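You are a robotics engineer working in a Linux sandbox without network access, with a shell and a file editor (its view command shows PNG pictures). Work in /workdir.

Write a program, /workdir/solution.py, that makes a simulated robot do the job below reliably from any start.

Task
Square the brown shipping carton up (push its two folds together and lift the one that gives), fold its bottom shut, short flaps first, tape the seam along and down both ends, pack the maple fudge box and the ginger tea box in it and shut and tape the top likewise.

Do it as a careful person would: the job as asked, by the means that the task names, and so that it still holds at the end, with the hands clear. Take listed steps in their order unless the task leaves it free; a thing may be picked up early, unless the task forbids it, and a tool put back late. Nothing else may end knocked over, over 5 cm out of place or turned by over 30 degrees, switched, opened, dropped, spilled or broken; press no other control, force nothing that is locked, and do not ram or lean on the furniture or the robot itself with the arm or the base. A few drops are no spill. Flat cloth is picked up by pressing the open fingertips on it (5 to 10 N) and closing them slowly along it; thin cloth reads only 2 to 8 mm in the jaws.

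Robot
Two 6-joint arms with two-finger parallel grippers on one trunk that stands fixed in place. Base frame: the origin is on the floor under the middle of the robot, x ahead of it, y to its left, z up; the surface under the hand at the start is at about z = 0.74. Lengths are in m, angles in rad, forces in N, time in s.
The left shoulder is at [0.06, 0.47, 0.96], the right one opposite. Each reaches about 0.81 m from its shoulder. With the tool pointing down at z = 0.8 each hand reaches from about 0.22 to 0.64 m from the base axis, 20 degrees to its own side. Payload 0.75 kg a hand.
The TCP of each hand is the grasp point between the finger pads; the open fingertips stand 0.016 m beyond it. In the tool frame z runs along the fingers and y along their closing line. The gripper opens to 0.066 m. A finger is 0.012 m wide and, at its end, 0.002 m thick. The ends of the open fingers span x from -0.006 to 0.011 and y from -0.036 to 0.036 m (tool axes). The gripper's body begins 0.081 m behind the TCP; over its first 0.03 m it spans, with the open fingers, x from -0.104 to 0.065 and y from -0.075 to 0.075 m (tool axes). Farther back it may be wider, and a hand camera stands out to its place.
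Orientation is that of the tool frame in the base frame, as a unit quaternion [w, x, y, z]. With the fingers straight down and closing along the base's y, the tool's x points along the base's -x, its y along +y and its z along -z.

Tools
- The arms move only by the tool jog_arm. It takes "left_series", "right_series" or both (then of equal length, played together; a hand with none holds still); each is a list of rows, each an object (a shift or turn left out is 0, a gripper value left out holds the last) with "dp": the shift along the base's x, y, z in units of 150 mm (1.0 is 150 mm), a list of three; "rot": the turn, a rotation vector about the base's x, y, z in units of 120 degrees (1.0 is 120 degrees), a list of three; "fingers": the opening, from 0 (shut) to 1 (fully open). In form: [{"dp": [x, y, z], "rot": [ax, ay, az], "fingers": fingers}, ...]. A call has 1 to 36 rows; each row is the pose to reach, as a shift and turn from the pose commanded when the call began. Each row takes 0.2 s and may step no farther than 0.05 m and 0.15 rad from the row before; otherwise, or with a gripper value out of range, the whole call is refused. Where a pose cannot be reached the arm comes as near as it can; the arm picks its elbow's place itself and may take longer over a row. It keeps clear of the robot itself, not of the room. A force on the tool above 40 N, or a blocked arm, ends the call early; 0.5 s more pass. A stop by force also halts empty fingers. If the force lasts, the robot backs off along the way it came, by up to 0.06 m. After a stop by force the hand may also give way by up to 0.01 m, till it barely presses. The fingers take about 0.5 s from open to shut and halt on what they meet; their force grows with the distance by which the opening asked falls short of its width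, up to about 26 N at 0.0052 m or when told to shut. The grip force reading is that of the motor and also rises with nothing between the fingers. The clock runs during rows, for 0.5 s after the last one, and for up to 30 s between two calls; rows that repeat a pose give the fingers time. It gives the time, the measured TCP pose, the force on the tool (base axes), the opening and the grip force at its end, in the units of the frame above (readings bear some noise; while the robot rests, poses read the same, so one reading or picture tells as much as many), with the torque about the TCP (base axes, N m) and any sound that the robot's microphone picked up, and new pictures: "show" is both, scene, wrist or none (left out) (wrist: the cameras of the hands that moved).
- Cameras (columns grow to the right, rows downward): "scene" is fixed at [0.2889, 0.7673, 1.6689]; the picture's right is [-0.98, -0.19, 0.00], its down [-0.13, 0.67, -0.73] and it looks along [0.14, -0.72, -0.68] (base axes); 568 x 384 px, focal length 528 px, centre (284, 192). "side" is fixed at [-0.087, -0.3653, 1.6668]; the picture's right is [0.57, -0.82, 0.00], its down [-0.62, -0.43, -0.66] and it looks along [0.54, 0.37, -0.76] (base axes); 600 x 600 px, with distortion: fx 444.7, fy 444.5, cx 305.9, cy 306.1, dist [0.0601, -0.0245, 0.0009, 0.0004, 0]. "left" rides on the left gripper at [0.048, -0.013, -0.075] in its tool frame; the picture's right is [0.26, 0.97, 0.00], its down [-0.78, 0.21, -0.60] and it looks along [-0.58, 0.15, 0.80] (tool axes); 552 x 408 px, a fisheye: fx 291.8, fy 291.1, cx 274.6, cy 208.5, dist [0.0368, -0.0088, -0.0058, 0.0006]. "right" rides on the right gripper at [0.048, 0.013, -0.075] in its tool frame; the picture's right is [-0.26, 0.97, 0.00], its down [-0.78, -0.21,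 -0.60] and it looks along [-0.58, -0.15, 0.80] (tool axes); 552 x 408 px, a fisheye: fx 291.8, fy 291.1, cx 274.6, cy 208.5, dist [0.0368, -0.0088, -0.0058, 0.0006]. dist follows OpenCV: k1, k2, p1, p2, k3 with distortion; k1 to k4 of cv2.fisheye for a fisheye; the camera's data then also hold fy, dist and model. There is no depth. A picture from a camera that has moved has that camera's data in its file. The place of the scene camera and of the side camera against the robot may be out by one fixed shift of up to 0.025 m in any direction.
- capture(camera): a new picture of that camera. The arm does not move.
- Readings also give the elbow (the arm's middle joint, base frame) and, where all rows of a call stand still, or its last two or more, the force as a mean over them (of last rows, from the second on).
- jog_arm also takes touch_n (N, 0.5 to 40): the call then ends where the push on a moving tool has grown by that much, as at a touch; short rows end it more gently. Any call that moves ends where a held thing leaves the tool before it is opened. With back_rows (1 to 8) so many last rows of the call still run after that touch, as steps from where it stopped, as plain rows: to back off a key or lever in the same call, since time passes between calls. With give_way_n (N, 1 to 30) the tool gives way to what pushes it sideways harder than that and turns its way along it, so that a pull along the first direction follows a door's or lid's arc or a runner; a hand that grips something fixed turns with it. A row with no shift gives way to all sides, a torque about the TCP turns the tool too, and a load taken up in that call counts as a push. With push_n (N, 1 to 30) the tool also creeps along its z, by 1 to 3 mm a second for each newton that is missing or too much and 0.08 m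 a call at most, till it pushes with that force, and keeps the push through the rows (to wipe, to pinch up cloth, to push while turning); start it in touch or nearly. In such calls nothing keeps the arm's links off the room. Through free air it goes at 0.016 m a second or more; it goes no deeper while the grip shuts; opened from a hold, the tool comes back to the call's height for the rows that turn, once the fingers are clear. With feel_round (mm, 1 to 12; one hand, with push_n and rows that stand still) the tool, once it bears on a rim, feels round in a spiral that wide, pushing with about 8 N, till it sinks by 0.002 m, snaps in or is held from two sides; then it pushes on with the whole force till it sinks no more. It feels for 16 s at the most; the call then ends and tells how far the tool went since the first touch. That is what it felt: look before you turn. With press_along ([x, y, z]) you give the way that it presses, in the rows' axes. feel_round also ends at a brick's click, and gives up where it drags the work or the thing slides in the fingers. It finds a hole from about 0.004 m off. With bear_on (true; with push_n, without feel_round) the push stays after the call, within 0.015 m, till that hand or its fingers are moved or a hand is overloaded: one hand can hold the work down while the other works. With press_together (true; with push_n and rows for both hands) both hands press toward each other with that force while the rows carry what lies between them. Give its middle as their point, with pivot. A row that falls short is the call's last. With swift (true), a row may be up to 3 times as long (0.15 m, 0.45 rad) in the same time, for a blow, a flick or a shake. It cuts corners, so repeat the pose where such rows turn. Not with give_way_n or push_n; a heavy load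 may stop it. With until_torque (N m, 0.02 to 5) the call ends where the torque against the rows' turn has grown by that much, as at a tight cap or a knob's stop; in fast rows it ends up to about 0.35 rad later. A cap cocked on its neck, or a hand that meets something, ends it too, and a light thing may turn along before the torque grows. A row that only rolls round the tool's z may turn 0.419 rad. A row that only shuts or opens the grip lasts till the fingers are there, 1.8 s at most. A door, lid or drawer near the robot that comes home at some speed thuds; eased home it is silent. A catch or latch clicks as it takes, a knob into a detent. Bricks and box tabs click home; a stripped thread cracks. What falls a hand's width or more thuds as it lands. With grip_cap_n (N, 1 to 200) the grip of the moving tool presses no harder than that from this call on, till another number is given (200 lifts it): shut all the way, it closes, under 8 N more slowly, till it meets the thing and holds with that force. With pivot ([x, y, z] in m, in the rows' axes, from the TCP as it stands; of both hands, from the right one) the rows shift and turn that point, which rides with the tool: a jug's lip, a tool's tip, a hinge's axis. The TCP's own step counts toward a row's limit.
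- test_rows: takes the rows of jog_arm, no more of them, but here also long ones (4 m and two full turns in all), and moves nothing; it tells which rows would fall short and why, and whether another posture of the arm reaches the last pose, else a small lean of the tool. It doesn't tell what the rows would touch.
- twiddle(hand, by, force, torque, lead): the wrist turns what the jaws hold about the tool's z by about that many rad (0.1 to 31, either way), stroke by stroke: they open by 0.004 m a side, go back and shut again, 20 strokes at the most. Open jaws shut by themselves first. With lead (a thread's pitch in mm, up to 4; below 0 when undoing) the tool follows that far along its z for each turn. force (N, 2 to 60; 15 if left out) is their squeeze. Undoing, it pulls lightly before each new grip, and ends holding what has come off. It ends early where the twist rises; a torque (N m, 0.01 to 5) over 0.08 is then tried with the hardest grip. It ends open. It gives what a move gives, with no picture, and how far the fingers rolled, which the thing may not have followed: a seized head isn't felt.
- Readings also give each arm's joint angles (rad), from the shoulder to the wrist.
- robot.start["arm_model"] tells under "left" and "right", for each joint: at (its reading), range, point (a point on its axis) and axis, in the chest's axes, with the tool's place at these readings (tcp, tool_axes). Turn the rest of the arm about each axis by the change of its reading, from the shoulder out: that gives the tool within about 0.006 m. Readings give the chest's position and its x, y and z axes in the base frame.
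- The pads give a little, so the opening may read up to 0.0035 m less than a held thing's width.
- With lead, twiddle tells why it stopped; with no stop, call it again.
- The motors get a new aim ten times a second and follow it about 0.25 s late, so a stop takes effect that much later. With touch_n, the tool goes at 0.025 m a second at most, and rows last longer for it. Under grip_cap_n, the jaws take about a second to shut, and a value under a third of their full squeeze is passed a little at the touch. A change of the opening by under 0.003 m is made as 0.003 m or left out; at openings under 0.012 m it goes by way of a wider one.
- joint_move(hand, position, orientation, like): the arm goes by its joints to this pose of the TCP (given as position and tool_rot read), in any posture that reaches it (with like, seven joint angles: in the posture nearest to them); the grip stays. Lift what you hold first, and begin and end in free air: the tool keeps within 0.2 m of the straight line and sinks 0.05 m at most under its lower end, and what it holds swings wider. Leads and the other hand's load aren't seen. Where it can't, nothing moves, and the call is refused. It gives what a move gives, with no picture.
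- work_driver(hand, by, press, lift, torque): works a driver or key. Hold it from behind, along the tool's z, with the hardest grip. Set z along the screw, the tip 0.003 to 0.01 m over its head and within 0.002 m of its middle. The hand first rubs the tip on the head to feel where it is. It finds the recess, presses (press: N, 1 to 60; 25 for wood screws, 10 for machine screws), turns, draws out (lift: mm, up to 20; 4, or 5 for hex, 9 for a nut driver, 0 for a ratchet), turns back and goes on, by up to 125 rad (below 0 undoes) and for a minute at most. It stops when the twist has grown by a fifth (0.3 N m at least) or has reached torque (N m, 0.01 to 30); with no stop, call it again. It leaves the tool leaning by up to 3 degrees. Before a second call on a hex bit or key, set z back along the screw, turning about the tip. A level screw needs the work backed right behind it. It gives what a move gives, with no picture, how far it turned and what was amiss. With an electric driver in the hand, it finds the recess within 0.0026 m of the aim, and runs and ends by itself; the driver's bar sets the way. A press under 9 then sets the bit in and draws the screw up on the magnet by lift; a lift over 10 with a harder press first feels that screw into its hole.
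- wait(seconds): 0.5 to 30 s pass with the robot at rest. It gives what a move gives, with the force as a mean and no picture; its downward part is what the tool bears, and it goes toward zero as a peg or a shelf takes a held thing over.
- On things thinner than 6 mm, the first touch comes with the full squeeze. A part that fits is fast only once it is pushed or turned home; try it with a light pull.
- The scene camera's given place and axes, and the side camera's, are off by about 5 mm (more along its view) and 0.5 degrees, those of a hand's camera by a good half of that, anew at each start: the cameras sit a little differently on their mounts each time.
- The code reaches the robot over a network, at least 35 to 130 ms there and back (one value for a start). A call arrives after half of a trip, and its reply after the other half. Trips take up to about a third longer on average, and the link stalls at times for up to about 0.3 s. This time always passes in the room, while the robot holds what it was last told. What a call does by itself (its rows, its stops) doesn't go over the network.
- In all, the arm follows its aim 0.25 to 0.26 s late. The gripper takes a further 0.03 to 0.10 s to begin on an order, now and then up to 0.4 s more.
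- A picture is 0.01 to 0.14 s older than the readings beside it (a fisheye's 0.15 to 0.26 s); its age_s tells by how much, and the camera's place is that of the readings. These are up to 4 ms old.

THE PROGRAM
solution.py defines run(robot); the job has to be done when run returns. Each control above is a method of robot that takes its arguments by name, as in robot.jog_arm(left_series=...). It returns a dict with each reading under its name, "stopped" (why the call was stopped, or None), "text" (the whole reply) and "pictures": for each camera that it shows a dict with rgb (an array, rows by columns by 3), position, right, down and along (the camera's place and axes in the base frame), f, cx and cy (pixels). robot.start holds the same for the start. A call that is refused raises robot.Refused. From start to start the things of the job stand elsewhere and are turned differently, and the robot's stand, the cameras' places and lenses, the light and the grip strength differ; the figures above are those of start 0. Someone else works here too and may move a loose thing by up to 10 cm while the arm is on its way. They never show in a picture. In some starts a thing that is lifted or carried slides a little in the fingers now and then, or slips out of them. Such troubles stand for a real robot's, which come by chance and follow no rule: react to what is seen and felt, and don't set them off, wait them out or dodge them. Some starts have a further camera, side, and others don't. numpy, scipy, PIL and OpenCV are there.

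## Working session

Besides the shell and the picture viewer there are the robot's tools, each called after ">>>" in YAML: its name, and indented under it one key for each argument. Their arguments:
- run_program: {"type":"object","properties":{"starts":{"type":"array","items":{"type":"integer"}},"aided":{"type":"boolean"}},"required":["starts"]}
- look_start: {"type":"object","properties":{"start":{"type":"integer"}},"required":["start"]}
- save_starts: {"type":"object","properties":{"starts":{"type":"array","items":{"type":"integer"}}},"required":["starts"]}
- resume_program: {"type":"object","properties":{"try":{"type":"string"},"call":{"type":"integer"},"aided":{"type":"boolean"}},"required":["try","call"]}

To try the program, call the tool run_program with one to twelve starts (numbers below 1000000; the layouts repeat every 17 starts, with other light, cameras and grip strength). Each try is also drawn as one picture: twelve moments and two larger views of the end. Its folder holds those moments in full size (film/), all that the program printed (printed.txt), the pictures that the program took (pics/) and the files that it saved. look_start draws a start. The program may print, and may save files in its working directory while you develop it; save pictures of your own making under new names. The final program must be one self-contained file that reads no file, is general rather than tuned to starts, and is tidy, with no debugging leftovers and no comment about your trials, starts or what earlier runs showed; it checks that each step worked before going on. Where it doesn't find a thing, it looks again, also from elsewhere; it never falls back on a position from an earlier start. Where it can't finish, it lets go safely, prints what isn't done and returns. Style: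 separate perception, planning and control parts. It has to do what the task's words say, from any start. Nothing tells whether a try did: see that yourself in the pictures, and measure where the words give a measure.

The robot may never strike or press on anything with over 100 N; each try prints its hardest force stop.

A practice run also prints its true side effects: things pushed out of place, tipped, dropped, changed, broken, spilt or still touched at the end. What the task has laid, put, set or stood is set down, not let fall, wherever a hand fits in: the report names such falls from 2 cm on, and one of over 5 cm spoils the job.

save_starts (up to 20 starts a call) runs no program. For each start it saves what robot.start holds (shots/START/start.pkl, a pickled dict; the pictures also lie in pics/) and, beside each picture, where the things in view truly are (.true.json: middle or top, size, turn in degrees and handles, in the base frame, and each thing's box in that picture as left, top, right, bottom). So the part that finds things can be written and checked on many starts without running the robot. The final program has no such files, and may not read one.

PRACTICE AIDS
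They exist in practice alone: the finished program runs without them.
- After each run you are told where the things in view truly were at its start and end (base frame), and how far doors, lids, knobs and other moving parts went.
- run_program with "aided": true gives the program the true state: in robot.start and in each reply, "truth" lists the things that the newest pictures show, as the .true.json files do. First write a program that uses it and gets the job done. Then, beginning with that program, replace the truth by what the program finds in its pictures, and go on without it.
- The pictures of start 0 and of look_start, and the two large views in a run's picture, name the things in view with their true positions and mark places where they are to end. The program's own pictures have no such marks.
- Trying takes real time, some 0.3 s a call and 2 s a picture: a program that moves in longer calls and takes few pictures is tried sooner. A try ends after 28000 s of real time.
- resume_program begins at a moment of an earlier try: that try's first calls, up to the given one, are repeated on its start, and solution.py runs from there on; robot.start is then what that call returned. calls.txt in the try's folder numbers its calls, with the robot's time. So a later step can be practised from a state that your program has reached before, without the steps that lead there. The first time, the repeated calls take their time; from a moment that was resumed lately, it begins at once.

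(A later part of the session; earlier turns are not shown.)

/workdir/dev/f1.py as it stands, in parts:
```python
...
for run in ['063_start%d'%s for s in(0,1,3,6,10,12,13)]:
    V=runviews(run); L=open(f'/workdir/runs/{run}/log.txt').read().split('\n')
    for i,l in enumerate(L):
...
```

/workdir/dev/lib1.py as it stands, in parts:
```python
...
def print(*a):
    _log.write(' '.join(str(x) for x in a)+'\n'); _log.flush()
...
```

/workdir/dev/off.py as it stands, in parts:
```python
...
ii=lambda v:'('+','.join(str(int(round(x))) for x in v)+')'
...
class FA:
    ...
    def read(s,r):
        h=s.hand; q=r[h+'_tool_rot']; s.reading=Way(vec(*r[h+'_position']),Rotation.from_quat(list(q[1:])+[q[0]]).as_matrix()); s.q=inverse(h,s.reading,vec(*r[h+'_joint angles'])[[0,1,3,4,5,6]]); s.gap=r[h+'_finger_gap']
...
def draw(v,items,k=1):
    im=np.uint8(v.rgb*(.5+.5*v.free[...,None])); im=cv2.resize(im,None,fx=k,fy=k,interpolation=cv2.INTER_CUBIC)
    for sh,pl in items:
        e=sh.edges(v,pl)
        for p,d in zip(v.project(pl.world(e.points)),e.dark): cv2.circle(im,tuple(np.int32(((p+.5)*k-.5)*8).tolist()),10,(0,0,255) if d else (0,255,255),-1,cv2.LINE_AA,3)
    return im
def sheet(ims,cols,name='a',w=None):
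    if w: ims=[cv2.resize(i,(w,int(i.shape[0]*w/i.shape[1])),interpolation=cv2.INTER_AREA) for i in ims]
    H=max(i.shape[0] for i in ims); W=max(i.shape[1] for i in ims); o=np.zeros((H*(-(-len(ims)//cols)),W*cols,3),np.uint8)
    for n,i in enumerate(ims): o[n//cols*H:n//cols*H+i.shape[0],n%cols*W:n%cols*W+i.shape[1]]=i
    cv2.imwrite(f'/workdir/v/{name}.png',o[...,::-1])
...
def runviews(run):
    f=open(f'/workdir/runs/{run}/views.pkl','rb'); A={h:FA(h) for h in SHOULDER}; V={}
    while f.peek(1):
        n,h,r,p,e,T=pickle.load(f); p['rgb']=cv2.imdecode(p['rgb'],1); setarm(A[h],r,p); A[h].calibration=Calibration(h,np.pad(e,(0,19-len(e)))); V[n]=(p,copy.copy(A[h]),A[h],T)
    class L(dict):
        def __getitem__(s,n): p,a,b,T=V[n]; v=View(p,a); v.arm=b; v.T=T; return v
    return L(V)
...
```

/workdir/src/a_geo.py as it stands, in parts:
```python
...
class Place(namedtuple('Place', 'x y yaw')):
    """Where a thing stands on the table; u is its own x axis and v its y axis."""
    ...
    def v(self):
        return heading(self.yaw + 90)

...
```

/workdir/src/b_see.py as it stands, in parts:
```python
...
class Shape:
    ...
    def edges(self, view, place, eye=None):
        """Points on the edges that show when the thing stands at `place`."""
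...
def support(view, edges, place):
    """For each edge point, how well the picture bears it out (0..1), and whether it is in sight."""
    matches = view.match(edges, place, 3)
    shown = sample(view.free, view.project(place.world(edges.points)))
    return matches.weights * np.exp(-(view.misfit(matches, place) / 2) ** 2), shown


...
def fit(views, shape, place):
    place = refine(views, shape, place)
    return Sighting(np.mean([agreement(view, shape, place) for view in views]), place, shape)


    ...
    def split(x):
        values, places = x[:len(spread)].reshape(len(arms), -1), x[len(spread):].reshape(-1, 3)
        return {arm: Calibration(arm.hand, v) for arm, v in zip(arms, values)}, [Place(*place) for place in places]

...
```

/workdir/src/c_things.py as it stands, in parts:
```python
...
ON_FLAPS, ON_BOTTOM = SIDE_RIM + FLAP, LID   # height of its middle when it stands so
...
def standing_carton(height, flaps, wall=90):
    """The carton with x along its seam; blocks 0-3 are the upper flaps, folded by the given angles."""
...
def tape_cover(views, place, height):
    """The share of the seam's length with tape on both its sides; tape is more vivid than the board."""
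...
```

```bash
cd /workdir && cat src/z_dev.py dev/off.py dev/b.sh dev/sum.sh dev/rep.py
```

```text
# ---------------- practice harness (not part of the final program) ----------------
import pickle, time, sys, traceback, copy
_log=open('log.txt','w')
def say(*a): _log.write(' '.join(map(str,a))+'\n'); _log.flush()
ii=lambda v:'('+','.join(str(int(round(x))) for x in v)+')'
mm=lambda v:ii(1000*np.asarray(v))
class Spy:
    def __init__(s,r): s.__dict__.update(r=r,n=0,T={},fresh=set(),t=0,start=r.start,Refused=r.Refused,pics=open('views.pkl','wb'),npic=0,job=None)
    def __getattr__(s,k):
        def g(**kw):
            r=getattr(s.r,k)(**kw); s.n+=1; s.t=r.get('time',s.t)
            if k in('jog_arm','joint_move'): s.fresh=set()
            for t in r.get('truth') or []: nm=t['name'].replace('brown shipping carton ',''); s.T[nm]=t; s.fresh.add(nm)
            if k=='capture' and kw['camera'] in SHOULDER:
                h=kw['camera']; p=dict(r['pictures'][h]); p['rgb']=cv2.imencode('.png',p['rgb'])[1]
                pickle.dump((s.n,h,(lambda a:(tuple(a.reading),a.q,a.gap))(s.job.rig.arms[h]),p,s.job.rig.arms[h].calibration.values,dict(s.T)),s.pics); s.pics.flush()
            ex=[l for l in r['text'].split('\n') if not l.startswith(('left_','right_','chest','time','right joints','left joints','stops so far'))]
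            if ex and k!='capture': say('    !',s.n,' | '.join(ex)[:160])
            s.last=r; return r
        return g
def plain(o):
    if isinstance(o,Place): return ('P',tuple(o))
    if isinstance(o,Way): return ('W',tuple(o))
    if isinstance(o,Block): return ('B',tuple(o))
    if isinstance(o,Form): return ('F',tuple(o))
    for k in('FLAT','TRAY','FUDGE','TEA','GUN','LEAFLET'):
        if o is globals()[k]: return ('G',k)
    if isinstance(o,(Thing,Shape,Arm,Calibration)): return ('O',type(o).__name__,{k:plain(v) for k,v in o.__dict__.items()})
    if isinstance(o,(list,tuple)): return ('L',[plain(v) for v in o])
    return ('V',o)
def unplain(o):
    if o[0]=='O': x=object.__new__(globals()[o[1]]); x.__dict__.update({k:unplain(v) for k,v in o[2].items()}); return x
    return {'P':lambda v:Place(*v),'W':lambda v:Way(*v),'B':lambda v:Block(*v),'F':lambda v:Form(*v),'G':lambda v:globals()[v],'L':lambda v:[unplain(i) for i in v],'V':lambda v:v}[o[0]](o[1])
def cstate(S):
    T=S.T
    try:
        o=(vec(*T['front bottom flap']['pivot'])+T['front top flap']['pivot'])/2; u=vec(*T['back wall']['pivot'])-T['left wall']['pivot']; f=lambda k:T[k]['now'] if k in T else -99
        old=sum(k not in S.fresh for k in('front bottom flap','front top flap','back wall','left wall'))
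        S.prev,last=S.__dict__.get('cur'),None; S.cur='C%s az%.0f w%d b%s t%s%s'%(mm((o+T['back wall']['centre'])/2),azimuth(u),f('left wall'),*[ii([f(k+e) for k in('left','right','front','back')]) for e in(' bottom flap',' top flap')],'?' if old>2 else ''); return '' if S.cur.strip('?')==(S.prev or '').strip('?') else S.cur.replace('(0,0,0,0)','')
    except KeyError: return ''
def spy_on(S):
    names={}; G=globals()
    def named(f):
        def g(*a):
            r=f(*a)
            for p in(r if isinstance(r,tuple) else [r]):
                for k,l in p.items(): names[id(l)]=(k,l)
            return r
        return g
    for k in [k for k in G if k.startswith('plan_')]: G[k]=named(G[k])
    fo=Rig.follow
    def follow(self,*legs,**kw):
        t=''
        for l in legs:
            nm=S.leg=names.get(id(l),('',))[0]
            try: t+=fo(self,l,**kw)
            finally:
                if nm:
                    if nm in SNAP: S.capture(camera='scene'); S.capture(camera='side') if 'side' in S.start['pictures'] else 0
                    g=S.T.get('red tape gun'); a=self.right; sl=''
                    if g and 'red tape gun' in S.fresh and 'right' in S.job.put_down and a.gap>.018:
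                        Gm=a.pose.R@GUN_GRASP_AXES.T; sl='slip'+mm(Gm.T@(vec(*g['centre'])-a.pose.p)+GUN_GRASP)+mm(GUN_GRASP-getattr(S.job,'grasp',GUN_GRASP))
                    if nm!='hover': say('   ',S.n,nm,*['%s%sg%.1f'%(a.hand[0],mm(a.pose.p-a.aim.p),1e3*a.gap) for a,p in zip((self.left,self.right),l) if p],cstate(S),sl)
        return t
    jg=Rig._jog; jf=open('joints.pkl','wb')
    def jog(self,arms,rows,**kw):
        k=dict(f.split(':') for f in FINE).get(S.__dict__.get('leg',''))
        if k and len(rows)>int(k):
            t=''
            for i in range(0,len(rows),int(k)):
                t+=jog(self,arms,rows[i:i+int(k)],**kw); say('      .',S.n,i,*['%s%s e%sg%.1f'%(a.hand[0],mm(a.pose.p+a.pose.R@TIP),mm(a.reading.p-a.command.p),1e3*a.gap) for a in arms],cstate(S))
                if S.leg in SNAP: S.capture(camera='scene')
            return t
        t=jg(self,arms,rows,**kw)
        for a in arms: pickle.dump((S.n,S.__dict__.get('leg',''),a.hand,inverse(a.hand,a.command,a.q),a.q,a.travel,a.load,a._give(),a.gap,a.trim,len(rows)),jf)
        jf.flush(); return t
    Rig._jog=jog; Rig.follow=follow; lo=locate; po=posture; ag=agreement; rf=refine
    def loc(views,shape,guess,span,turn):
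        s=lo(views,shape,guess,span,turn)
        S.seen.append((s,span))
        if shape.colour=='white': told(s,span)
        return s
    S.seen=[]; fi=Job.find
    def find(self,*a):
        S.seen=[]
        try: return fi(self,*a)
        finally: S.seen and told(*max(S.seen,key=lambda x:x[0].score))
    Job.find=find
    def told(s,span):
        shape=s.shape; say('  see','w%d'%shape.form.wall if shape.form else '',S.n,shape.colour,span,mm(s.place[:2]),'%.1f s%.2f'%(s.place.yaw,s.score),cstate(S) if shape.colour=='brown' else [(mm(t['centre'][:2]),t['yaw']) for k,t in S.T.items() if dict(green='tray',red='gun',orange='fudge',purple='tea box',white='leaf')[shape.colour] in k])
        return s
    def pos(hand,path,near):
        q,m=po(hand,path,near); r=max(reach(hand,w) for w in path)
        if m<.05 or r>.595: say('  posture',hand,ii(deg(q)),'margin %.2f reach %.3f'%(m,r))
        return q,m
    def ref(views,shape,place):
        p=rf(views,shape,place)
        if sys._getframe(1).f_code.co_name=='still_there': say('   approach',S.n,mm(p.p-place.p)[:-3]+')','%.1f'%(p.yaw-place.yaw),ii([100*ag(v,shape,p) for v in views]))
        return p
    def meas(f):
        def g(views,seen):
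            s=f(views,seen); say('   meas',mm(s.place[:2]),'%.1f s%.2f w%d'%(s.place.yaw,s.score,s.shape.form.wall),ii(s.shape.form.flaps[2:])); return s
        return g
    tc=tape_cover
    def tcov(*a): r=tc(*a); say('   cover %.2f'%r); return r
    def prn(t): say('SETBACK',S.n,t); S.capture(camera='scene')
    G.update(measure_walls=meas(measure_walls),measure_flaps=meas(measure_flaps),tape_cover=tcov,print=prn)
    G.update(locate=loc,posture=pos,refine=ref)
def run(robot):
    S=Spy(robot); spy_on(S); job=S.job=Job(S); first=0; out=open('state.pkl','wb')
    if RESUME:
        f=open('/workdir/runs/%s/state.pkl'%RESUME[0],'rb')
        while S.n<RESUME[1]: S.n,first,st,arms,S.T=pickle.load(f)
        job.__dict__.update({k:unplain(v) for k,v in st.items()})
        for h in arms: job.rig.arms[h].__dict__.update(unplain(arms[h]).__dict__); job.rig.arms[h].read(robot.start)
    for i,(name,step) in list(enumerate(job.steps()))[first:]:
        pickle.dump((S.n,i,{k:plain(v) for k,v in job.__dict__.items() if k!='rig'},{h:plain(a) for h,a in job.rig.arms.items()},S.T),out); out.flush()
        say('STEP',i,name,'call',S.n,'t %.0f cpu %.0f'%(S.t,time.process_time()))
        if i>LAST: break
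        try:
            if not job.attempt(name,step): say('FAIL'); break
        except Exception as e: say('FAIL',traceback.format_exc()[-700:]); S.capture(camera='scene'); break
        if i==0:
            for a in job.rig.arms.values(): say('  cal',ii(10*deg(a.calibration.joints)),mm(a.calibration.values[6:]))
    say('END t %.0f'%S.t)
import pickle,time,sys,json,glob
for f in('a_geo','b_see','c_things','d_plan','e_ctl','f_job'): exec(compile(open(f'/workdir/src/{f}.py').read(),f,'exec'))
np.set_printoptions(precision=3,suppress=True,linewidth=200)
ii=lambda v:'('+','.join(str(int(round(x))) for x in v)+')'
mm=lambda v:ii(1000*np.asarray(v))
class FA:
    def __init__(s,h): s.hand=h; s.calibration=Calibration(h)
    def read(s,r):
        h=s.hand; q=r[h+'_tool_rot']; s.reading=Way(vec(*r[h+'_position']),Rotation.from_quat(list(q[1:])+[q[0]]).as_matrix()); s.q=inverse(h,s.reading,vec(*r[h+'_joint angles'])[[0,1,3,4,5,6]]); s.gap=r[h+'_finger_gap']
def load(run):
    D,T=pickle.load(open(f'/workdir/runs/{run}/id.pkl','rb')); A={h:FA(h) for h in SHOULDER}; V=[]
    for h,r,pic in D: A[h].read(r); V.append(View(pic,A[h])); V[-1].r=r
    return A,V,T
def tplace(t): return Place(*t['centre'][:2],t['yaw'])
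def tflat(T):
    a=vec(*T['left wall']['centre']); b=vec(*T['back wall']['pivot']); u=unit((b-a)*(1,1,0)); o=(a+.11*u+b-.185*u)/2; return Place(*o[:2],azimuth(u))
def err(a,b,per=360): return '(%.0f,%.0f,%.1f)'%(1e3*(a.x-b.x),1e3*(a.y-b.y),wrap(a.yaw-b.yaw,per))
def draw(v,items,k=1):
    im=np.uint8(v.rgb*(.5+.5*v.free[...,None])); im=cv2.resize(im,None,fx=k,fy=k,interpolation=cv2.INTER_CUBIC)
    for sh,pl in items:
        e=sh.edges(v,pl)
        for p,d in zip(v.project(pl.world(e.points)),e.dark): cv2.circle(im,tuple(np.int32(((p+.5)*k-.5)*8).tolist()),10,(0,0,255) if d else (0,255,255),-1,cv2.LINE_AA,3)
    return im
def sheet(ims,cols,name='a',w=None):
    if w: ims=[cv2.resize(i,(w,int(i.shape[0]*w/i.shape[1])),interpolation=cv2.INTER_AREA) for i in ims]
    H=max(i.shape[0] for i in ims); W=max(i.shape[1] for i in ims); o=np.zeros((H*(-(-len(ims)//cols)),W*cols,3),np.uint8)
    for n,i in enumerate(ims): o[n//cols*H:n//cols*H+i.shape[0],n%cols*W:n%cols*W+i.shape[1]]=i
    cv2.imwrite(f'/workdir/v/{name}.png',o[...,::-1])
def startviews(n,A):
    r=pickle.load(open(f'/workdir/shots/{n}/start.pkl','rb')); o=[]
    for h in A: A[h].read(r); o.append(View(r['pictures'][h],A[h]))
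    return o
def loadcal(n):
    A,V,T=load(f'054_start{n}')
    for h,e in pickle.load(open(f'cal{n}.pkl','rb')).items(): A[h].calibration=Calibration(h,np.pad(e,(0,19-len(e))))
    return A,V+startviews(n,A),T
def ortho(v,pl,z,xr,yr,res=.0005):
    x,y=np.meshgrid(np.arange(*xr,res),np.arange(yr[1],yr[0],-res)); im=np.uint8(sample(v.rgb,v.project(pl.world(np.stack([x,y,z+0*x],-1)))))
    g=(abs(wrap(x,.02))<res/2)|(abs(wrap(y,.02))<res/2); im[g]=im[g]*.6+(0,100,100); im[(abs(x)<res/2)|(abs(y)<res/2)]=(0,0,255); return im
def runviews(run):
    f=open(f'/workdir/runs/{run}/views.pkl','rb'); A={h:FA(h) for h in SHOULDER}; V={}
    while f.peek(1):
        n,h,r,p,e,T=pickle.load(f); p['rgb']=cv2.imdecode(p['rgb'],1); setarm(A[h],r,p); A[h].calibration=Calibration(h,np.pad(e,(0,19-len(e)))); V[n]=(p,copy.copy(A[h]),A[h],T)
    class L(dict):
        def __getitem__(s,n): p,a,b,T=V[n]; v=View(p,a); v.arm=b; v.T=T; return v
    return L(V)
import copy

def setarm(a,r,p):
    if isinstance(r,tuple): a.reading,a.q,a.gap=Way(*r[0]),r[1],r[2]; return
    m=startviews(0,{a.hand:FA(a.hand)})[0].mount; R=Rotation.from_matrix(np.c_[p['right'],p['down'],p['along']]).as_matrix()@m[1].T; a.reading=Way(p['position']-R@m[0],R); a.q=inverse(a.hand,a.reading); a.gap=.066
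def wallpic(v,pl,end,top,res=.0005):
    y,z=np.meshgrid(np.arange(-.09,.09,res),np.arange(top+.01,max(top-.12,-.01),-res)); im=np.uint8((1.5*sample(v.rgb,v.project(pl.world(np.stack([0*y+end*.114,y,z],-1))))).clip(0,255))
    g=(abs(wrap(z-top,.01))<res/2)&(abs(y)>.06); im[g]=(0,255,255); return im
#!/bin/bash
# b.sh LAST [try call] : practice build (env SNAP="leg leg" = legs after which fixed cameras are captured)
cd /workdir/src; R=None; [ -n "$2" ] && R="('$2',$3)"
( cat [a-f]_*.py z_dev.py; echo "ATTEMPTS=${ATT:-3}; LAST=$1; RESUME=$R; SNAP='$SNAP'.split(); FINE='$FINE'.split()" ) > ../solution.py; python3 -m py_compile ../solution.py && echo built $(date +%T)
#!/bin/bash
# sum.sh [tail lines] [regex of lines to keep] : short digest of each try of the last run
cd /workdir/runs; p=$(ls -d */ | tail -1 | cut -d_ -f1); date +%T
for d in ${p}_*; do echo "== $d $(grep STEP $d/log.txt | tail -1)"; grep -E "${2:-posture|stopped|thud|out of reach|SETBACK}" $d/log.txt | cut -c1-170; if grep -q FAIL $d/log.txt; then echo ..; tail -${1:-6} $d/log.txt | sed 's/ b(90,90,90,90)//' | cut -c1-170; fi; done
def rep(f,*pairs):
    f='/workdir/src/'+f+'.py'; s=open(f).read()
    for a,b in zip(pairs[::2],pairs[1::2]):
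        if isinstance(a,tuple): i=s.index(a[0]); j=s.index(a[1],i+1) if a[1] else len(s); s=s[:i]+b+s[j:]
        else: assert s.count(a)==1,(s.count(a),a); s=s.replace(a,b)
    open(f,'w').write(s)
```

```bash
cd /workdir && cat src/b_see.py
```

```text
# =====================================================================================
# Perception: pictures, edge models and their fitting
# =====================================================================================

Block = namedtuple('Block', 'centre half R', defaults=(np.eye(3),))
Edges = namedtuple('Edges', 'points tangents dark part')
Matches = namedtuple('Matches', 'points pixels normals weights')
Sighting = namedtuple('Sighting', 'score place shape')

STAND = Block(vec(-0.1, 0, 0.81), vec(0.305, 0.75, 0.02))
FINGER_RIM = np.array([(0.0202, 0.0235, -0.0385), (0.0090, 0.0002, 0.0160),
                       (-0.0012, 0.0000, 0.0160), (-0.0260, 0.0064, -0.0600)])
TIP = FINGER_RIM[1:3].mean(0)
KNUCKLE = np.array([(x, y, z) for x, z in ((0.018, -0.04), (0.025, -0.049), (0.025, -0.075)) for y in (0.005, 0.028)])
COLOURS = {  # hue range (degrees), least saturation, greatest saturation, least value
    'green': (75, 175, 0.12, 1.0, 0.1), 'purple': (245, 320, 0.15, 1.0, 0.1),
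    'orange': (12, 38, 0.45, 1.0, 0.4), 'red': (-25, 11, 0.25, 1.0, 0.25),
    'brown': (10, 48, 0.15, 0.8, 0.08), 'white': (0, 360, 0.0, 0.27, 0.2)}


def sample(image, pixels):
    """Bilinear values of an image at an array of pixel positions."""
    flat = pixels.reshape(-1, pixels.shape[-2], 2).astype(np.float32)
    values = cv2.remap(image, flat, None, cv2.INTER_LINEAR)
    return values.reshape(pixels.shape[:-1] + image.shape[2:])


def blur(image, sigma):
    return cv2.GaussianBlur(image, (0, 0), sigma)


def hidden(points, eye, blocks):
    """Which points have one of the blocks between them and the eye."""
    covered = np.zeros(len(points), bool)
    for block in blocks:
        start, ray = (points - block.centre) @ block.R, (eye - points) @ block.R + 1e-9
        a, b = (-block.half - start) / ray, (block.half - start) / ray
        covered |= np.minimum(a, b).max(1).clip(0.01) < np.maximum(a, b).min(1).clip(None, 1)
    return covered


class Calibration:
    """How one arm and its camera differ from what the robot reports of them."""

    SPREAD = np.r_[0.015, 0.005, 0.005, 0.04, 0.025, 0.045, np.repeat([0.002, 0.005, 0.003, 0.004], 3), 0.003]

    def __init__(self, hand, values=0 * SPREAD):
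        self.hand, self.values = hand, values
        self.joints, self.camera_shift, camera_turn, shift, turn, zoom = np.split(values, [6, 9, 12, 15, 18])
        self.camera_turn, self.turn, self.zoom = rot(camera_turn), rot(turn), 1 + float(zoom[0])
        self.shift = shift + SHOULDER[hand] - self.turn @ SHOULDER[hand]

    def pose(self, q):
        """The tool's true pose at these joint readings."""
        p, R = forward(self.hand, q + self.joints)[:2]
        return Way(self.shift + self.turn @ p, self.turn @ R)

    def on_arm(self, way):
        """A true pose as seen from the arm's slightly misplaced foot."""
        return way._replace(p=(way.p - self.shift) @ self.turn, R=self.turn.T @ way.R)


class View:
    """One picture of a hand camera; it follows later corrections of its arm's calibration."""

    def __init__(self, picture, arm):
        self.arm, self.q, self.gap = arm, arm.q, arm.gap
        p, R = arm.reading[:2]
        axes = Rotation.from_matrix(np.c_[picture['right'], picture['down'], picture['along']])
        self.mount = R.T @ (picture['position'] - p), R.T @ axes.as_matrix()
        self.focal = np.float32([picture['f'], picture.get('fy', picture['f'])])
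        self.middle = np.float32([picture['cx'], picture['cy']])
        self.lens = np.float32([*picture['dist'][::-1], 1])
        self.rgb = blur(np.float32(picture['rgb']), 0.8)
        self.tone = np.log(self.rgb + 25) * np.float32([0.85, 0.5, 0.2])
        self.hsv = cv2.cvtColor(self.rgb / 255, cv2.COLOR_RGB2HSV)
        self.free = self._beside_fingers()
        gx, gy = (cv2.Sobel(self.tone, -1, *order, scale=1 / 8) for order in ((1, 0), (0, 1)))
        xx, yy, xy = (gx * gx).sum(2), (gy * gy).sum(2), (gx * gy).sum(2)
        self.grain = np.dstack([yy - xx, -2 * xy]) * (self.free / (xx + yy + 0.025 ** 2))[..., None]

    def _pixels(self, local, zoom):
        radius = np.hypot(local[..., 0], local[..., 1]) + 1e-9
        angle = np.minimum(np.arctan2(radius, local[..., 2]), 1.5)
        scale = zoom * angle * np.polyval(self.lens, angle * angle) / radius
        return local[..., :2] * scale[..., None] * self.focal + self.middle

    def project_held(self, points, calibration=None):
        """The pixels of points given in the tool's axes."""
        c = calibration or self.arm.calibration
        return self._pixels((points - self.mount[0] - c.camera_shift) @ c.camera_turn @ self.mount[1], c.zoom)

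    def project_finger(self, points, side, calibration=None):
        return self.project_held((points + Y * self.gap / 2) * (1, side, 1), calibration)

    def _beside_fingers(self):
        free = np.pad(np.ones(np.subtract(self.rgb.shape[:2], 2), np.float32), 1)
        for side in (-1, 1):
            for corners in (FINGER_RIM, np.r_[KNUCKLE, FINGER_RIM[[0, 3]]]):
                hull = cv2.convexHull(np.int32(self.project_finger(corners, side)))
                cv2.fillConvexPoly(free, hull, 0)
                cv2.polylines(free, [hull], True, 0, 20)
        return cv2.erode(free, np.ones((5, 5)))

    def fingertip(self, side):
        """The pixel of a fingertip's middle, from the dark finger's outline; fingers open."""
        a, b, c, d = FINGER_RIM
        rim = np.r_[np.linspace(b + 0.3 * (a - b), b, 12), np.linspace(b, c, 12)[1:-1],
                    np.linspace(c, c + 0.25 * (d - c), 12)]
        pixels = self.project_finger(rim, side)
        outward = np.gradient(pixels, axis=0)[:, ::-1] * (-side, side)
        outward /= norm(outward, axis=1, keepdims=True)
        grey, shift = self.rgb.sum(2), np.zeros(2)
        for step in (1.0, 0.1):
            shifts = shift + step * np.mgrid[-25:26, -25:26].reshape(2, -1).T
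            line = pixels + shifts[:, None]
            contrast = sample(grey, line + 1.5 * outward) - sample(grey, line - 1.5 * outward)
            shift = shifts[contrast.sum(1).argmax()]
        return self.project_finger(TIP, side) + shift

    def camera(self, calibration=None):
        c = calibration or self.arm.calibration
        p, R = c.pose(self.q)[:2]
        return p + R @ (self.mount[0] + c.camera_shift), R @ c.camera_turn @ self.mount[1]

    def project(self, points, calibration=None):
        p, R = (a.astype(points.dtype) for a in self.camera(calibration))
        return self._pixels((points - p) @ R, (calibration or self.arm.calibration).zoom)

    def project_edges(self, points, tangents):
        pixels = self.project(points)
        along = self.project(points + 0.002 * tangents) - pixels
        return pixels, along / (np.hypot(along[..., :1], along[..., 1:]) + 1e-9)

    def coloured(self, name):
        low, high, dull, vivid, dim = COLOURS[name]
        hue, saturation, value = cv2.split(self.hsv)
        return self.free * (((hue - low) % 360 <= high - low) & (saturation >= dull)
                            & (saturation <= vivid) & (value >= dim))

    def match(self, edges, place, width):
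        """For each model edge point, the best picture edge within `width` pixels across it."""
        pixels, along = self.project_edges(place.world(edges.points), edges.tangents @ place.R.T)
        normals = along[:, ::-1] * (-1, 1)
        offsets = np.arange(-width, width + 0.1, 0.25)[:, None]
        line = pixels + offsets[..., None] * normals

        def tone(across):
            return sum(sample(self.tone, line + across * normals + k * along) for k in (-2, 0, 2)) / 3

        step = norm(tone(0.8) - tone(-0.8), axis=2)
        ridge = np.minimum(tone(-2.5).sum(2), tone(2.5).sum(2)) - tone(0).sum(2)
        strength = np.where(edges.dark, 2 * ridge, step).clip(0)
        peak = np.pad((strength[1:-1] >= strength[:-2]) & (strength[1:-1] > strength[2:]), ((1, 1), (0, 0)))
        quality = peak * strength ** 2 / (strength ** 2 + 0.06 ** 2) * (sample(self.free, line) > 0.99)
        best = (quality * (1 - 0.5 * (offsets / width) ** 2)).argmax(0), np.arange(len(pixels))
        return Matches(edges.points, line[best], normals, quality[best])

    def misfit(self, matches, place, calibration=None):
        pixels = self.project(place.world(matches.points), calibration)
        return ((pixels - matches.pixels) * matches.normals).sum(1)


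class Shape:
    """A thing in its own axes: solid blocks, marks (start, end, dark) and spots of its colour."""

    def __init__(self, colour, spots, blocks, marks=(), form=None):
        self.colour, self.spots, self.blocks, self.marks = colour, np.array(spots, float), blocks, marks
        self.form = form

    def _segments(self, eye):
        for part, (centre, half, R) in enumerate(self.blocks):
            seen_from = (eye - centre) @ R
            for i, j, k in ((0, 1, 2), (1, 2, 0), (2, 0, 1)):
                for sj, sk in ((1, 1), (1, -1), (-1, 1), (-1, -1)):
                    faces = int(sj * seen_from[j] > half[j]) + int(sk * seen_from[k] > half[k])
                    middle = centre + sj * half[j] * R[:, j] + sk * half[k] * R[:, k]
                    if faces == 1 or faces == 2 and min(half[j], half[k]) > 0.008:
                        yield middle - half[i] * R[:, i], middle + half[i] * R[:, i], False, part
        for start, end, dark in self.marks:
            yield vec(*start), vec(*end), dark, -1

    def edges(self, view, place, eye=None):
        """Points on the edges that show when the thing stands at `place`."""
        eye = view.camera()[0] if eye is None else eye
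        rows = []
        for start, end, dark, part in self._segments(place.local(eye)):
            count = int(norm(end - start) / 0.009)
            rows += [(start + (end - start) * (i + 0.5) / count, end - start, dark, part) for i in range(count)]
        points, tangents, dark, part = map(np.array, zip(*rows))
        shown = ~hidden(points, place.local(eye), self.blocks) & ~hidden(place.world(points), eye, [STAND])
        tangents = tangents / norm(tangents, axis=1, keepdims=True)
        return Edges(points[shown], tangents[shown], dark[shown], part[shown])


def robust(misfit, weights, scale):
    """Residuals whose squares sum to a weighted Cauchy loss."""
    return np.sign(misfit) * scale * np.sqrt(weights * np.log1p((misfit / scale) ** 2))


def support(view, edges, place):
    """For each edge point, how well the picture bears it out (0..1), and whether it is in sight."""
    matches = view.match(edges, place, 3)
    shown = sample(view.free, view.project(place.world(edges.points)))
    return matches.weights * np.exp(-(view.misfit(matches, place) / 2) ** 2), shown


def agreement(view, shape, place):
    """The share (0..1) of the model's edges that the picture bears out."""
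    borne, shown = support(view, shape.edges(view, place), place)
    return borne.sum() / max(shown.sum(), 0.6 * len(shown), 8)


def refine(views, shape, place):
    for width in (5, 3, 2):
        found = [view.match(shape.edges(view, place), place, width) for view in views]

        def residuals(x):
            return np.concatenate([robust(view.misfit(m, Place(*x)), m.weights, width / 3)
                                   for view, m in zip(views, found)] + [(x - place) * (50, 50, 0.2)])

        place = Place(*least_squares(residuals, place, x_scale=(0.002, 0.002, 1), max_nfev=8).x)
    return place


def candidates(view, shape, guess, span, turn):
    """The few places within span (m) and turn (degrees) of the guess that best suit the picture."""
    random = np.random.default_rng(0)
    edges = shape.edges(view, guess, guess.at(0, 0, 3) if turn > 50 else None)
    chosen = random.permutation(len(edges.points))[:90]
    colour, texture = view.coloured(shape.colour), blur(view.grain, 10)

    def turned(points, places):
        c, s = np.cos(rad(places[:, 2:])), np.sin(rad(places[:, 2:]))
        x, y, z = points.T
        return np.float32(np.stack([c * x - s * y, s * x + c * y, z + 0 * c], -1))

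    def placed(points, places):
        return turned(points, places) + np.float32(places * (1, 1, 0) + TABLE * Z)[:, None]

    def tint(places):
        pixels = view.project(placed(shape.spots, places))
        return sample(colour, pixels).mean(1) / sample(view.free, pixels).mean(1).clip(0.6)

    def outline(places, grain):
        pixels, along = view.project_edges(placed(edges.points[chosen], places),
                                           turned(edges.tangents[chosen], places))
        g, c, s = sample(grain, pixels), along[..., 0], along[..., 1]
        return ((g[..., 0] * (c * c - s * s) + g[..., 1] * 2 * c * s).mean(1)
                / sample(view.free, pixels).mean(1).clip(0.7))

    cell = vec(0.008, 0.008, deg(0.008 / norm(edges.points[:, :2], axis=1).mean()))
    extent = vec(span, span, turn)
    places = guess + random.uniform(-1, 1, (int(np.prod(2 * extent / cell).clip(2000, 60000)), 3)) * extent
    for sigma in (4.0, 2.5, 1.5):
        grain = blur(view.grain, sigma) - texture
        scores = np.concatenate([tint(part) * outline(part, grain)
                                 for part in np.array_split(places, len(places) // 2000 + 1)])
        ranked, kept = places[np.argsort(-scores)[:3000]], []
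        while len(ranked) and len(kept) < 6 * sigma - 5:
            kept.append(ranked[0])
            ranked = ranked[norm((ranked - ranked[0]) / cell, axis=1) > 1.2]
        places = np.repeat(kept, 200, 0) + random.normal(size=(200 * len(kept), 3)) * cell * sigma / 8
    return [Place(*place) for place in kept], tint(np.array(kept))


def fit(views, shape, place):
    place = refine(views, shape, place)
    return Sighting(np.mean([agreement(view, shape, place) for view in views]), place, shape)


def best(sightings):
    return max(sightings, key=lambda sighting: sighting.score)


def locate(views, shape, guess, span, turn):
    """The best place for the shape near a guess, and how well the pictures agree with it."""
    sightings = []
    for view in views:
        for place, tint in zip(*candidates(view, shape, guess, span, turn)):
            seen = fit(views, shape, place)
            sightings.append(seen._replace(score=seen.score * min(1.0, tint / 0.7)))
    return best(sightings)


def calibrate(arms, views, sightings):
    """Fit both arms' calibrations, and return the places of the things used.

    The views show the open fingertips; sightings are {shape: [(view, place), ...]} of things at rest."""
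    tips = [(own[0], side, np.median([view.fingertip(side) for view in own], 0))
            for own in ([view for view in views if view.arm is arm] for arm in arms) for side in (-1, 1)]
    shapes = list(sightings)
    rows = [(i, view, place) for i, shape in enumerate(shapes) for view, place in sightings[shape]]
    spread = np.tile(Calibration.SPREAD, len(arms))
    x = np.concatenate([arm.calibration.values for arm in arms]
                       + [np.median([place for _, place in sightings[shape]], 0) for shape in shapes])

    def split(x):
        values, places = x[:len(spread)].reshape(len(arms), -1), x[len(spread):].reshape(-1, 3)
        return {arm: Calibration(arm.hand, v) for arm, v in zip(arms, values)}, [Place(*place) for place in places]

    for width, scale in ((5, 30), (6, 2), (4, 1), (3, 0.7), (2, 0.7)):
        found = [view.match(shapes[i].edges(view, place), place, width) for i, view, place in rows]

        def residuals(x):
            fits, places = split(x)
            return np.concatenate(
                [robust(view.misfit(m, places[i], fits[view.arm]), m.weights, scale) / 3
                 for (i, view, _), m in zip(rows, found)]
                + [view.project_finger(TIP, side, fits[view.arm]) - pixel for view, side, pixel in tips]
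                + [x[:len(spread)] / spread])

        x = least_squares(residuals, x, x_scale='jac', max_nfev=8).x
        fits, places = split(x)
        for arm in arms:
            arm.calibration = fits[arm]
        rows = [(i, view, places[i]) for i, view, _ in rows]
    return dict(zip(shapes, places))
```

```bash
cd /workdir && sed -n '/STEP 5/,/SETBACK/p' runs/065_start0/log.txt | cut -c1-150; echo; sed -n '/STEP 6/,/SETBACK/p' runs/065_start10/log.txt | tail -12 | cut -c1-150
```

```text
STEP 5 fold the bottom shut call 150 t 252 cpu 28
   approach 157 (1,1) -0.2 (43,39)
    159 lower l(0,1,0)g46.0 r(1,-1,-2)g65.5  
    160 fold l(1,0,-4)g0.0 r(3,-4,-4)g65.5 C(408,-48,866) az-88 w87 b(95,94,0,0) t(0,0,2,0) 
    162 hold l(0,0,0)g0.0 r(0,-1,-2)g65.1 C(408,-48,866) az-88 w87 b(95,102,0,0) t(0,0,2,0) 
    163 clear l(-2,-2,5)g0.0 C(408,-48,866) az-88 w87 b(95,101,0,0) t(0,0,2,0) 
    167 pinch l(-1,-2,-1)g2.5 C(412,-50,866) az-89 w88 b(95,100,1,0) t(0,0,1,1) 
    168 fold l(-3,-2,11)g3.5 C(414,-50,866) az-90 w89 b(94,98,69,0) t(0,0,1,2) 
    169 leave r(-2,3,5)g65.5 C(422,-51,870) az-88 w89 b(89,88,69,0) t(0,0,1,5) 
    173 lower r(1,-1,5)g0.0 C(422,-52,870) az-88 w89 b(89,88,69,5) t(0,0,1,4) 
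    175 fold r(5,3,21)g0.0 C(416,-55,868) az-89 w89 b(89,89,69,74) t(0,0,5,0) 
    176 ease l(-6,-4,-1)g2.5 C(407,-55,866) az-91 w87 b(90,90,57,89) t(0,0,8,-2) 
    177 leave r(-4,1,-4)g0.0 C(412,-54,867) az-91 w87 b(89,88,55,45) t(0,0,4,0) 
    179 slide l(1,-1,1)g2.3 C(430,-74,866) az-4 w87 b(89,88,55,45) t(0,0,2,0) 
    180 leave l(1,0,-4)g19.3 C(428,-72,866) az-5 w87 b(88,88,39,45) t(0,0,1,0) 
  see w90 187 brown 0.03 (429,-69) -5.8 s0.56 
   meas (428,-69) -5.6 s0.58 w90 (40,44)
STEP 6 tape the bottom call 187 t 333 cpu 31
  see  190 red 0.03 (501,-566) -4.4 s0.74 [('(493,-568)', -5.0)]
   approach 196 (-3,1) 1.9 (46,31)
    198 lower l(-1,0,-3)g0.0 r(-1,1,-1)g0.0  
    200 fold l(3,2,1)g0.0 r(2,-2,1)g0.0 C(428,-70,866) az-5 w87 b(90,90,90,90) t(0,0,1,0) 
    201 leave l(2,2,1)g0.0 r(0,2,-1)g0.0 C(429,-70,866) az-5 w88 b(88,88,52,52) t(0,0,1,0) 
  see w90 208 brown 0.03 (429,-68) -5.7 s0.57 
   meas (429,-68) -5.9 s0.59 w90 (52,52)
   approach 213 (1,-1) -0.6 (23)
    214 press l(0,-2,4)g30.8 C(429,-68,866) az-5 w88 b(90,90,90,90) t(0,0,1,1) 
   meas (429,-67) -4.5 s0.58 w90 (90,90)
   approach 221 (2,-1) -0.2 (71)
    222 grasp r(1,0,0)g21.6  
    223 slide r(3,-1,0)g21.6  
    224 lift r(0,3,-1)g21.6 C(429,-69,866) az-5 w88 b(90,90,90,90) t(0,0,1,1) slip(-9,-2,3)(0,0,0)
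    225 hang r(1,2,-1)g21.6  slip(-6,-3,3)(0,0,0)
    228 bring r(0,3,4)g21.6  slip(-6,-2,3)(-4,0,0)
    230 behind r(0,1,1)g21.6  slip(-5,-2,3)(-4,0,0)
    231 far_press l(-1,-2,4)g30.6 r(1,0,-2)g26.7 C(429,-69,866) az-5 w88 b(90,90,90,90) t(0,0,2,1) slip(-9,14,2)(-4,0,0)
    ! 232 heard: rip
    232 far_wall r(1,1,-6)g26.7  slip(-9,15,3)(-4,0,0)
    ! 233 heard: rip
    233 far_ease l(-1,-3,4)g30.4 r(-4,6,-2)g22.1 C(429,-69,866) az-5 w88 b(90,90,90,90) t(0,0,2,0) slip(1,0,3)(-4,0,0)
    ! 236 heard: rip
    236 far_edge r(2,-2,3)g21.6  slip(2,-2,3)(4,0,0)
    ! 237 heard: rip, rip
    237 first_half r(5,-5,1)g21.6  slip(2,-2,3)(7,-1,0)
    238 leave l(3,0,1)g29.4  slip(2,-1,3)(7,-1,0)
    ! 239 heard: rip, rip, rip, rip
    239 second_half r(4,-2,-4)g21.6  slip(1,-2,1)(7,-1,0)
    244 press l(0,-1,3)g66.0 C(429,-70,866) az-5 w88 b(90,90,90,90) t(0,0,2,0) slip(0,-2,2)(6,1,0)
    ! 245 heard: rip
    245 near_edge r(5,0,1)g21.6  slip(1,-4,1)(6,1,0)
    ! 246 heard: rip
    246 near_press l(-6,-6,3)g66.0 r(5,0,-2)g26.5  slip(4,-22,2)(6,1,0)
    ! 247 heard: rip
    249 near_wall r(4,1,3)g26.5  slip(5,-23,1)(6,1,0)
    250 near_ease l(0,-1,3)g66.0 r(2,-1,-5)g26.5  slip(5,-22,1)(6,1,0)
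    ! 251 heard: snap
    251 tear r(2,0,-3)g22.3  slip(9,-6,1)(6,1,0)
    252 leave r(1,0,-2)g22.3  slip(8,-5,3)(6,1,0)
    255 bring r(1,0,-3)g22.3  slip(6,-6,1)(12,1,0)
    256 lay r(4,-2,0)g21.9  slip(4,0,1)(12,1,0)
    257 slide r(2,4,0)g21.6  
    258 leave r(0,0,-6)g52.7  
    259 leave l(0,1,0)g66.0 C(429,-68,866) az-5 w88 b(90,90,90,90) t(0,0,1,1) 
  see  264 red 0.03 (504,-559) -1.4 s0.75 [('(497,-560)', -2.0)]
  see w90 270 brown 0.03 (429,-66) -5.4 s0.48 
   meas (429,-66) -5.3 s0.53 w90 (68,74)
SETBACK 270 Setback while trying to tape the bottom: the tape does not hold the whole seam

   approach 220 (1,-1) 0.2 (68)
    221 grasp r(0,1,2)g21.8 C(434,-66,866) az-3 w89 b(90,90,90,90) t(0,0,1,1) 
    222 slide r(2,-5,3)g21.8  
    223 lift r(1,0,2)g21.8  slip(-2,0,0)(0,0,0)
    224 hang r(-1,-2,1)g21.8  slip(-4,4,0)(0,0,0)
    227 bring r(-2,4,4)g21.8  slip(-5,3,1)(-8,0,0)
    229 behind r(1,0,0)g21.8  slip(-6,3,-1)(-8,0,0)
    230 far_press l(-2,-4,3)g31.0 r(-2,0,-3)g26.4 C(434,-67,866) az-3 w89 b(90,90,90,90) t(0,0,2,0) slip(-11,19,0)(-8,0,0)
    ! 231 heard: rip
    231 far_wall r(-3,1,-6)g26.6  slip(-11,20,0)(-8,0,0)
    232 far_ease l(-2,-4,3)g31.0 r(-6,5,0)g22.0  slip(1,5,0)(-8,0,0)
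SETBACK 232 Setback while trying to tape the bottom: no tape came off the roll
```

```bash
cd /workdir/dev && cat > t1.py <<'E'
exec(open('off.py').read())
ims=[]
for run,calls,pl in (('065_start0',(269,270),Place(.429,-.066,-5.3)),('065_start10',(316,317),Place(.413,-.063,-1.7)),('065_start5',(314,315),Place(.43,-.067,-4))):
    V=runviews(run); vs=[V[c] for c in calls]
    print(run,tape_cover(vs,pl,ON_FLAPS),[(f,round(fit(vs,standing_carton(ON_FLAPS,(88,88,f,f)),pl).score,2)) for f in (40,54,70,80,90)])
    ims+=[np.uint8(v.rgb) for v in vs]
sheet(ims,2)
E
python3 t1.py
```

```text
065_start0 1.0 [(40, np.float64(0.47)), (54, np.float64(0.48)), (70, np.float64(0.51)), (80, np.float64(0.5)), (90, np.float64(0.44))]
065_start10 1.0 [(40, np.float64(0.52)), (54, np.float64(0.54)), (70, np.float64(0.56)), (80, np.float64(0.54)), (90, np.float64(0.45))]
065_start5 1.0 [(40, np.float64(0.5)), (54, np.float64(0.52)), (70, np.float64(0.54)), (80, np.float64(0.53)), (90, np.float64(0.47))]
```

View /workdir/v/a.png

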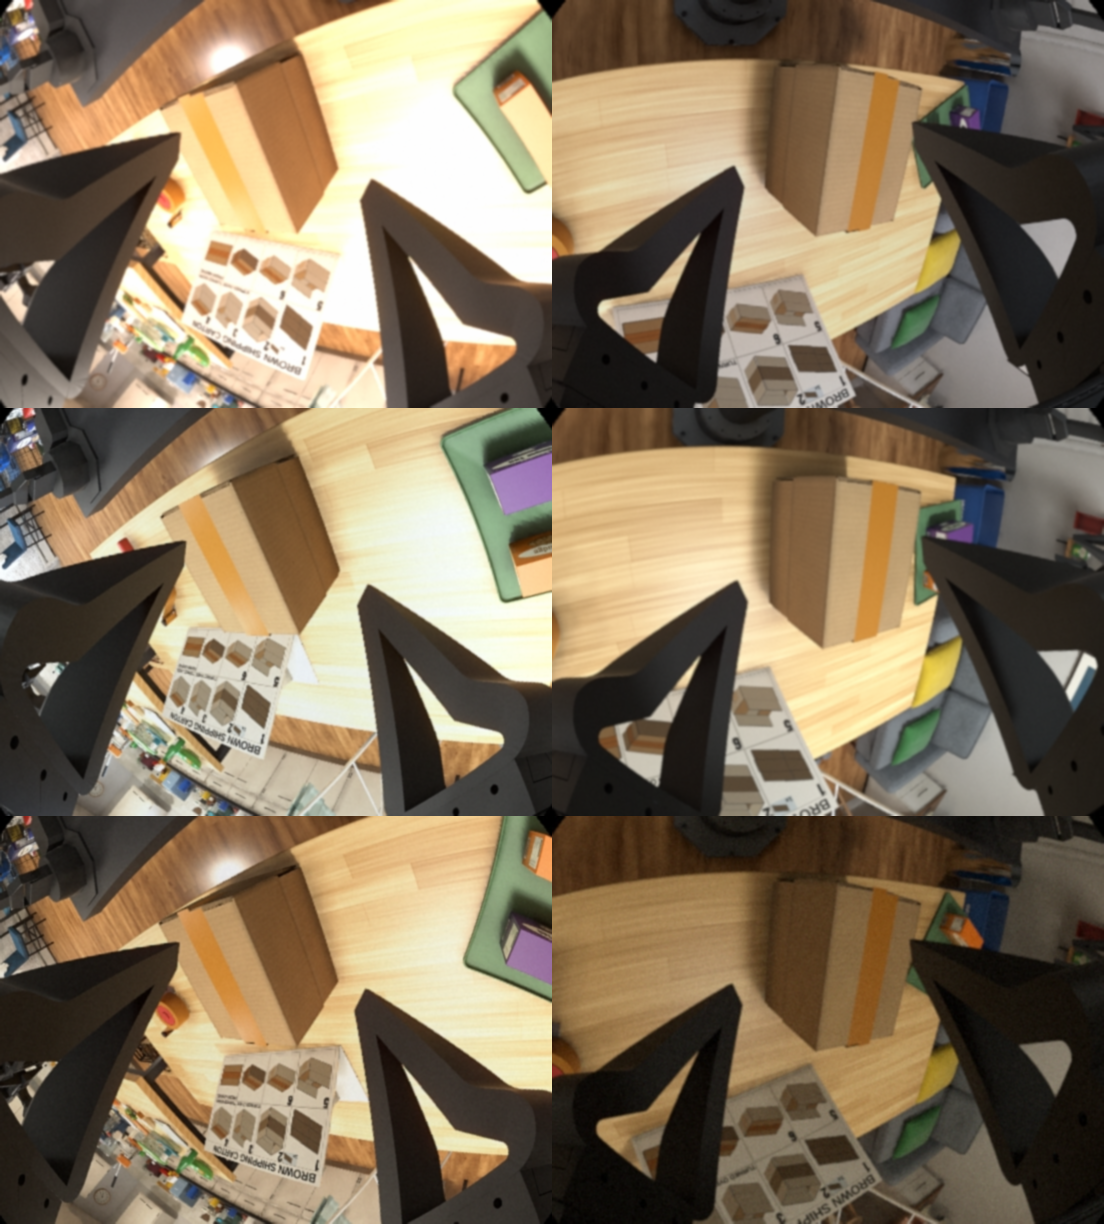

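```bash
cd /workdir/dev && cat > t2.py <<'E'
exec(open('off.py').read())
import re
ims=[]
for run in sorted(glob.glob('/workdir/runs/065_*')):
    run=run.split('/')[-1]; V=runviews(run); L=open(f'/workdir/runs/{run}/log.txt').read()
    L=L[L.index('STEP 4'):]
    for m in re.finditer(r'see w(\d+) (\d+) brown \S+ \((-?\d+),(-?\d+)\) (\S+)',L):
        w,c,x,y,a=map(float,m.groups()); c=int(c); pl=Place(x/1e3,y/1e3,a); vs=[V[c-1],V[c]]; T=vs[1].T
        tr=[round(T[k+' bottom flap']['now']) for k in('left','right','front','back')]
        print(run,c,tr,[round(tape_cover([v],pl,ON_FLAPS),2) for v in vs])
        if run=='065_start6' and not ims:
            ims+=[draw(v,[(standing_carton(ON_FLAPS,tr),pl)],2)[50:600,250:850] for v in vs]+[draw(v,[],2)[50:600,250:850] for v in vs]
            for i in (2,3):
              for v in vs:
                o=[]
                for ang in range(30,70,2):
                    f=list(tr); f[i]=ang; sh=standing_carton(ON_FLAPS,f); e=sh.edges(v,pl); b,s=support(v,e,pl); o.append((b-.35*s)[e.part==i].sum())
                print(i,ii(o))
sheet(ims,2)
E
python3 t2.py
```

```text
065_start0 150 [0, 0, 0, 0] [np.float64(0.2), np.float64(0.35)]
065_start0 187 [88, 88, 39, 45] [np.float64(0.0), np.float64(0.0)]
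065_start0 208 [88, 88, 52, 52] [np.float64(0.0), np.float64(0.0)]
065_start0 270 [90, 90, 90, 90] [np.float64(0.8), np.float64(1.0)]
065_start0 278 [90, 90, 90, 90] [np.float64(0.8), np.float64(1.0)]
065_start0 292 [90, 90, 90, 90] [np.float64(0.85), np.float64(1.0)]
065_start0 308 [90, 90, 90, 90] [np.float64(0.85), np.float64(1.0)]
065_start0 322 [90, 90, 90, 90] [np.float64(0.8), np.float64(1.0)]
065_start1 160 [0, 0, 0, 1] [np.float64(0.3), np.float64(0.35)]
065_start1 196 [88, 88, 39, 44] [np.float64(0.0), np.float64(0.0)]
065_start1 217 [88, 88, 52, 52] [np.float64(0.0), np.float64(0.0)]
065_start1 280 [90, 90, 90, 90] [np.float64(0.8), np.float64(1.0)]
065_start1 288 [90, 90, 90, 90] [np.float64(0.8), np.float64(1.0)]
065_start1 302 [90, 90, 90, 90] [np.float64(0.8), np.float64(1.0)]
065_start1 318 [90, 90, 90, 90] [np.float64(0.8), np.float64(1.0)]
065_start1 332 [90, 90, 90, 90] [np.float64(0.8), np.float64(1.0)]
065_start10 150 [0, 0, 0, 0] [np.float64(0.2), np.float64(0.35)]
065_start10 187 [86, 87, 39, 45] [np.float64(0.0), np.float64(0.0)]
065_start10 208 [87, 87, 51, 51] [np.float64(0.0), np.float64(0.0)]
065_start10 251 [87, 87, 52, 52] [np.float64(0.0), np.float64(0.0)]
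065_start10 317 [90, 90, 90, 90] [np.float64(0.8), np.float64(1.0)]
065_start10 325 [90, 90, 90, 90] [np.float64(0.8), np.float64(1.0)]
065_start3 136 [0, 0, 0, 0] [np.float64(0.2), np.float64(0.05)]
065_start3 165 [52, 58, 1, 0] [np.float64(0.0), np.float64(0.25)]
065_start5 166 [0, 0, 0, 0] [np.float64(0.3), np.float64(0.05)]
065_start5 203 [88, 89, 40, 46] [np.float64(0.0), np.float64(0.0)]
065_start5 224 [89, 89, 52, 52] [np.float64(0.0), np.float64(0.0)]
065_start5 232 [89, 89, 52, 52] [np.float64(0.0), np.float64(0.0)]
065_start5 253 [89, 89, 52, 53] [np.float64(0.0), np.float64(0.0)]
065_start5 315 [90, 90, 90, 90] [np.float64(0.85), np.float64(1.0)]
065_start5 323 [90, 90, 90, 90] [np.float64(0.85), np.float64(1.0)]
065_start6 135 [0, 0, 0, 0] [np.float64(0.15), np.float64(0.2)]
2 (2,1,1,1,1,1,1,1,1,1,1,1,1,1,1,1,0,1,1,0)
2 (-5,-5,-5,-6,-6,-6,-6,-5,-6,-6,-6,-6,-6,-6,-6,-6,-6,-6,-7,-6)
3 (-6,-3,-5,-4,-6,-6,-7,-6,-7,-6,-5,-5,-5,-5,-4,-4,-6,-5,-5,-7)
3 (-3,-2,-3,-4,-4,-4,-4,-4,-4,-3,-4,-3,-3,-3,-2,-3,-1,-1,-2,-2)
065_start6 170 [88, 88, 40, 46] [np.float64(0.0), np.float64(0.0)]
065_start6 191 [89, 89, 52, 52] [np.float64(0.0), np.float64(0.0)]
065_start6 199 [89, 89, 52, 52] [np.float64(0.0), np.float64(0.0)]
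065_start6 220 [89, 89, 53, 53] [np.float64(0.0), np.float64(0.0)]
065_start6 228 [89, 89, 53, 53] [np.float64(0.0), np.float64(0.0)]
065_start6 249 [89, 89, 53, 53] [np.float64(0.0), np.float64(0.0)]
```

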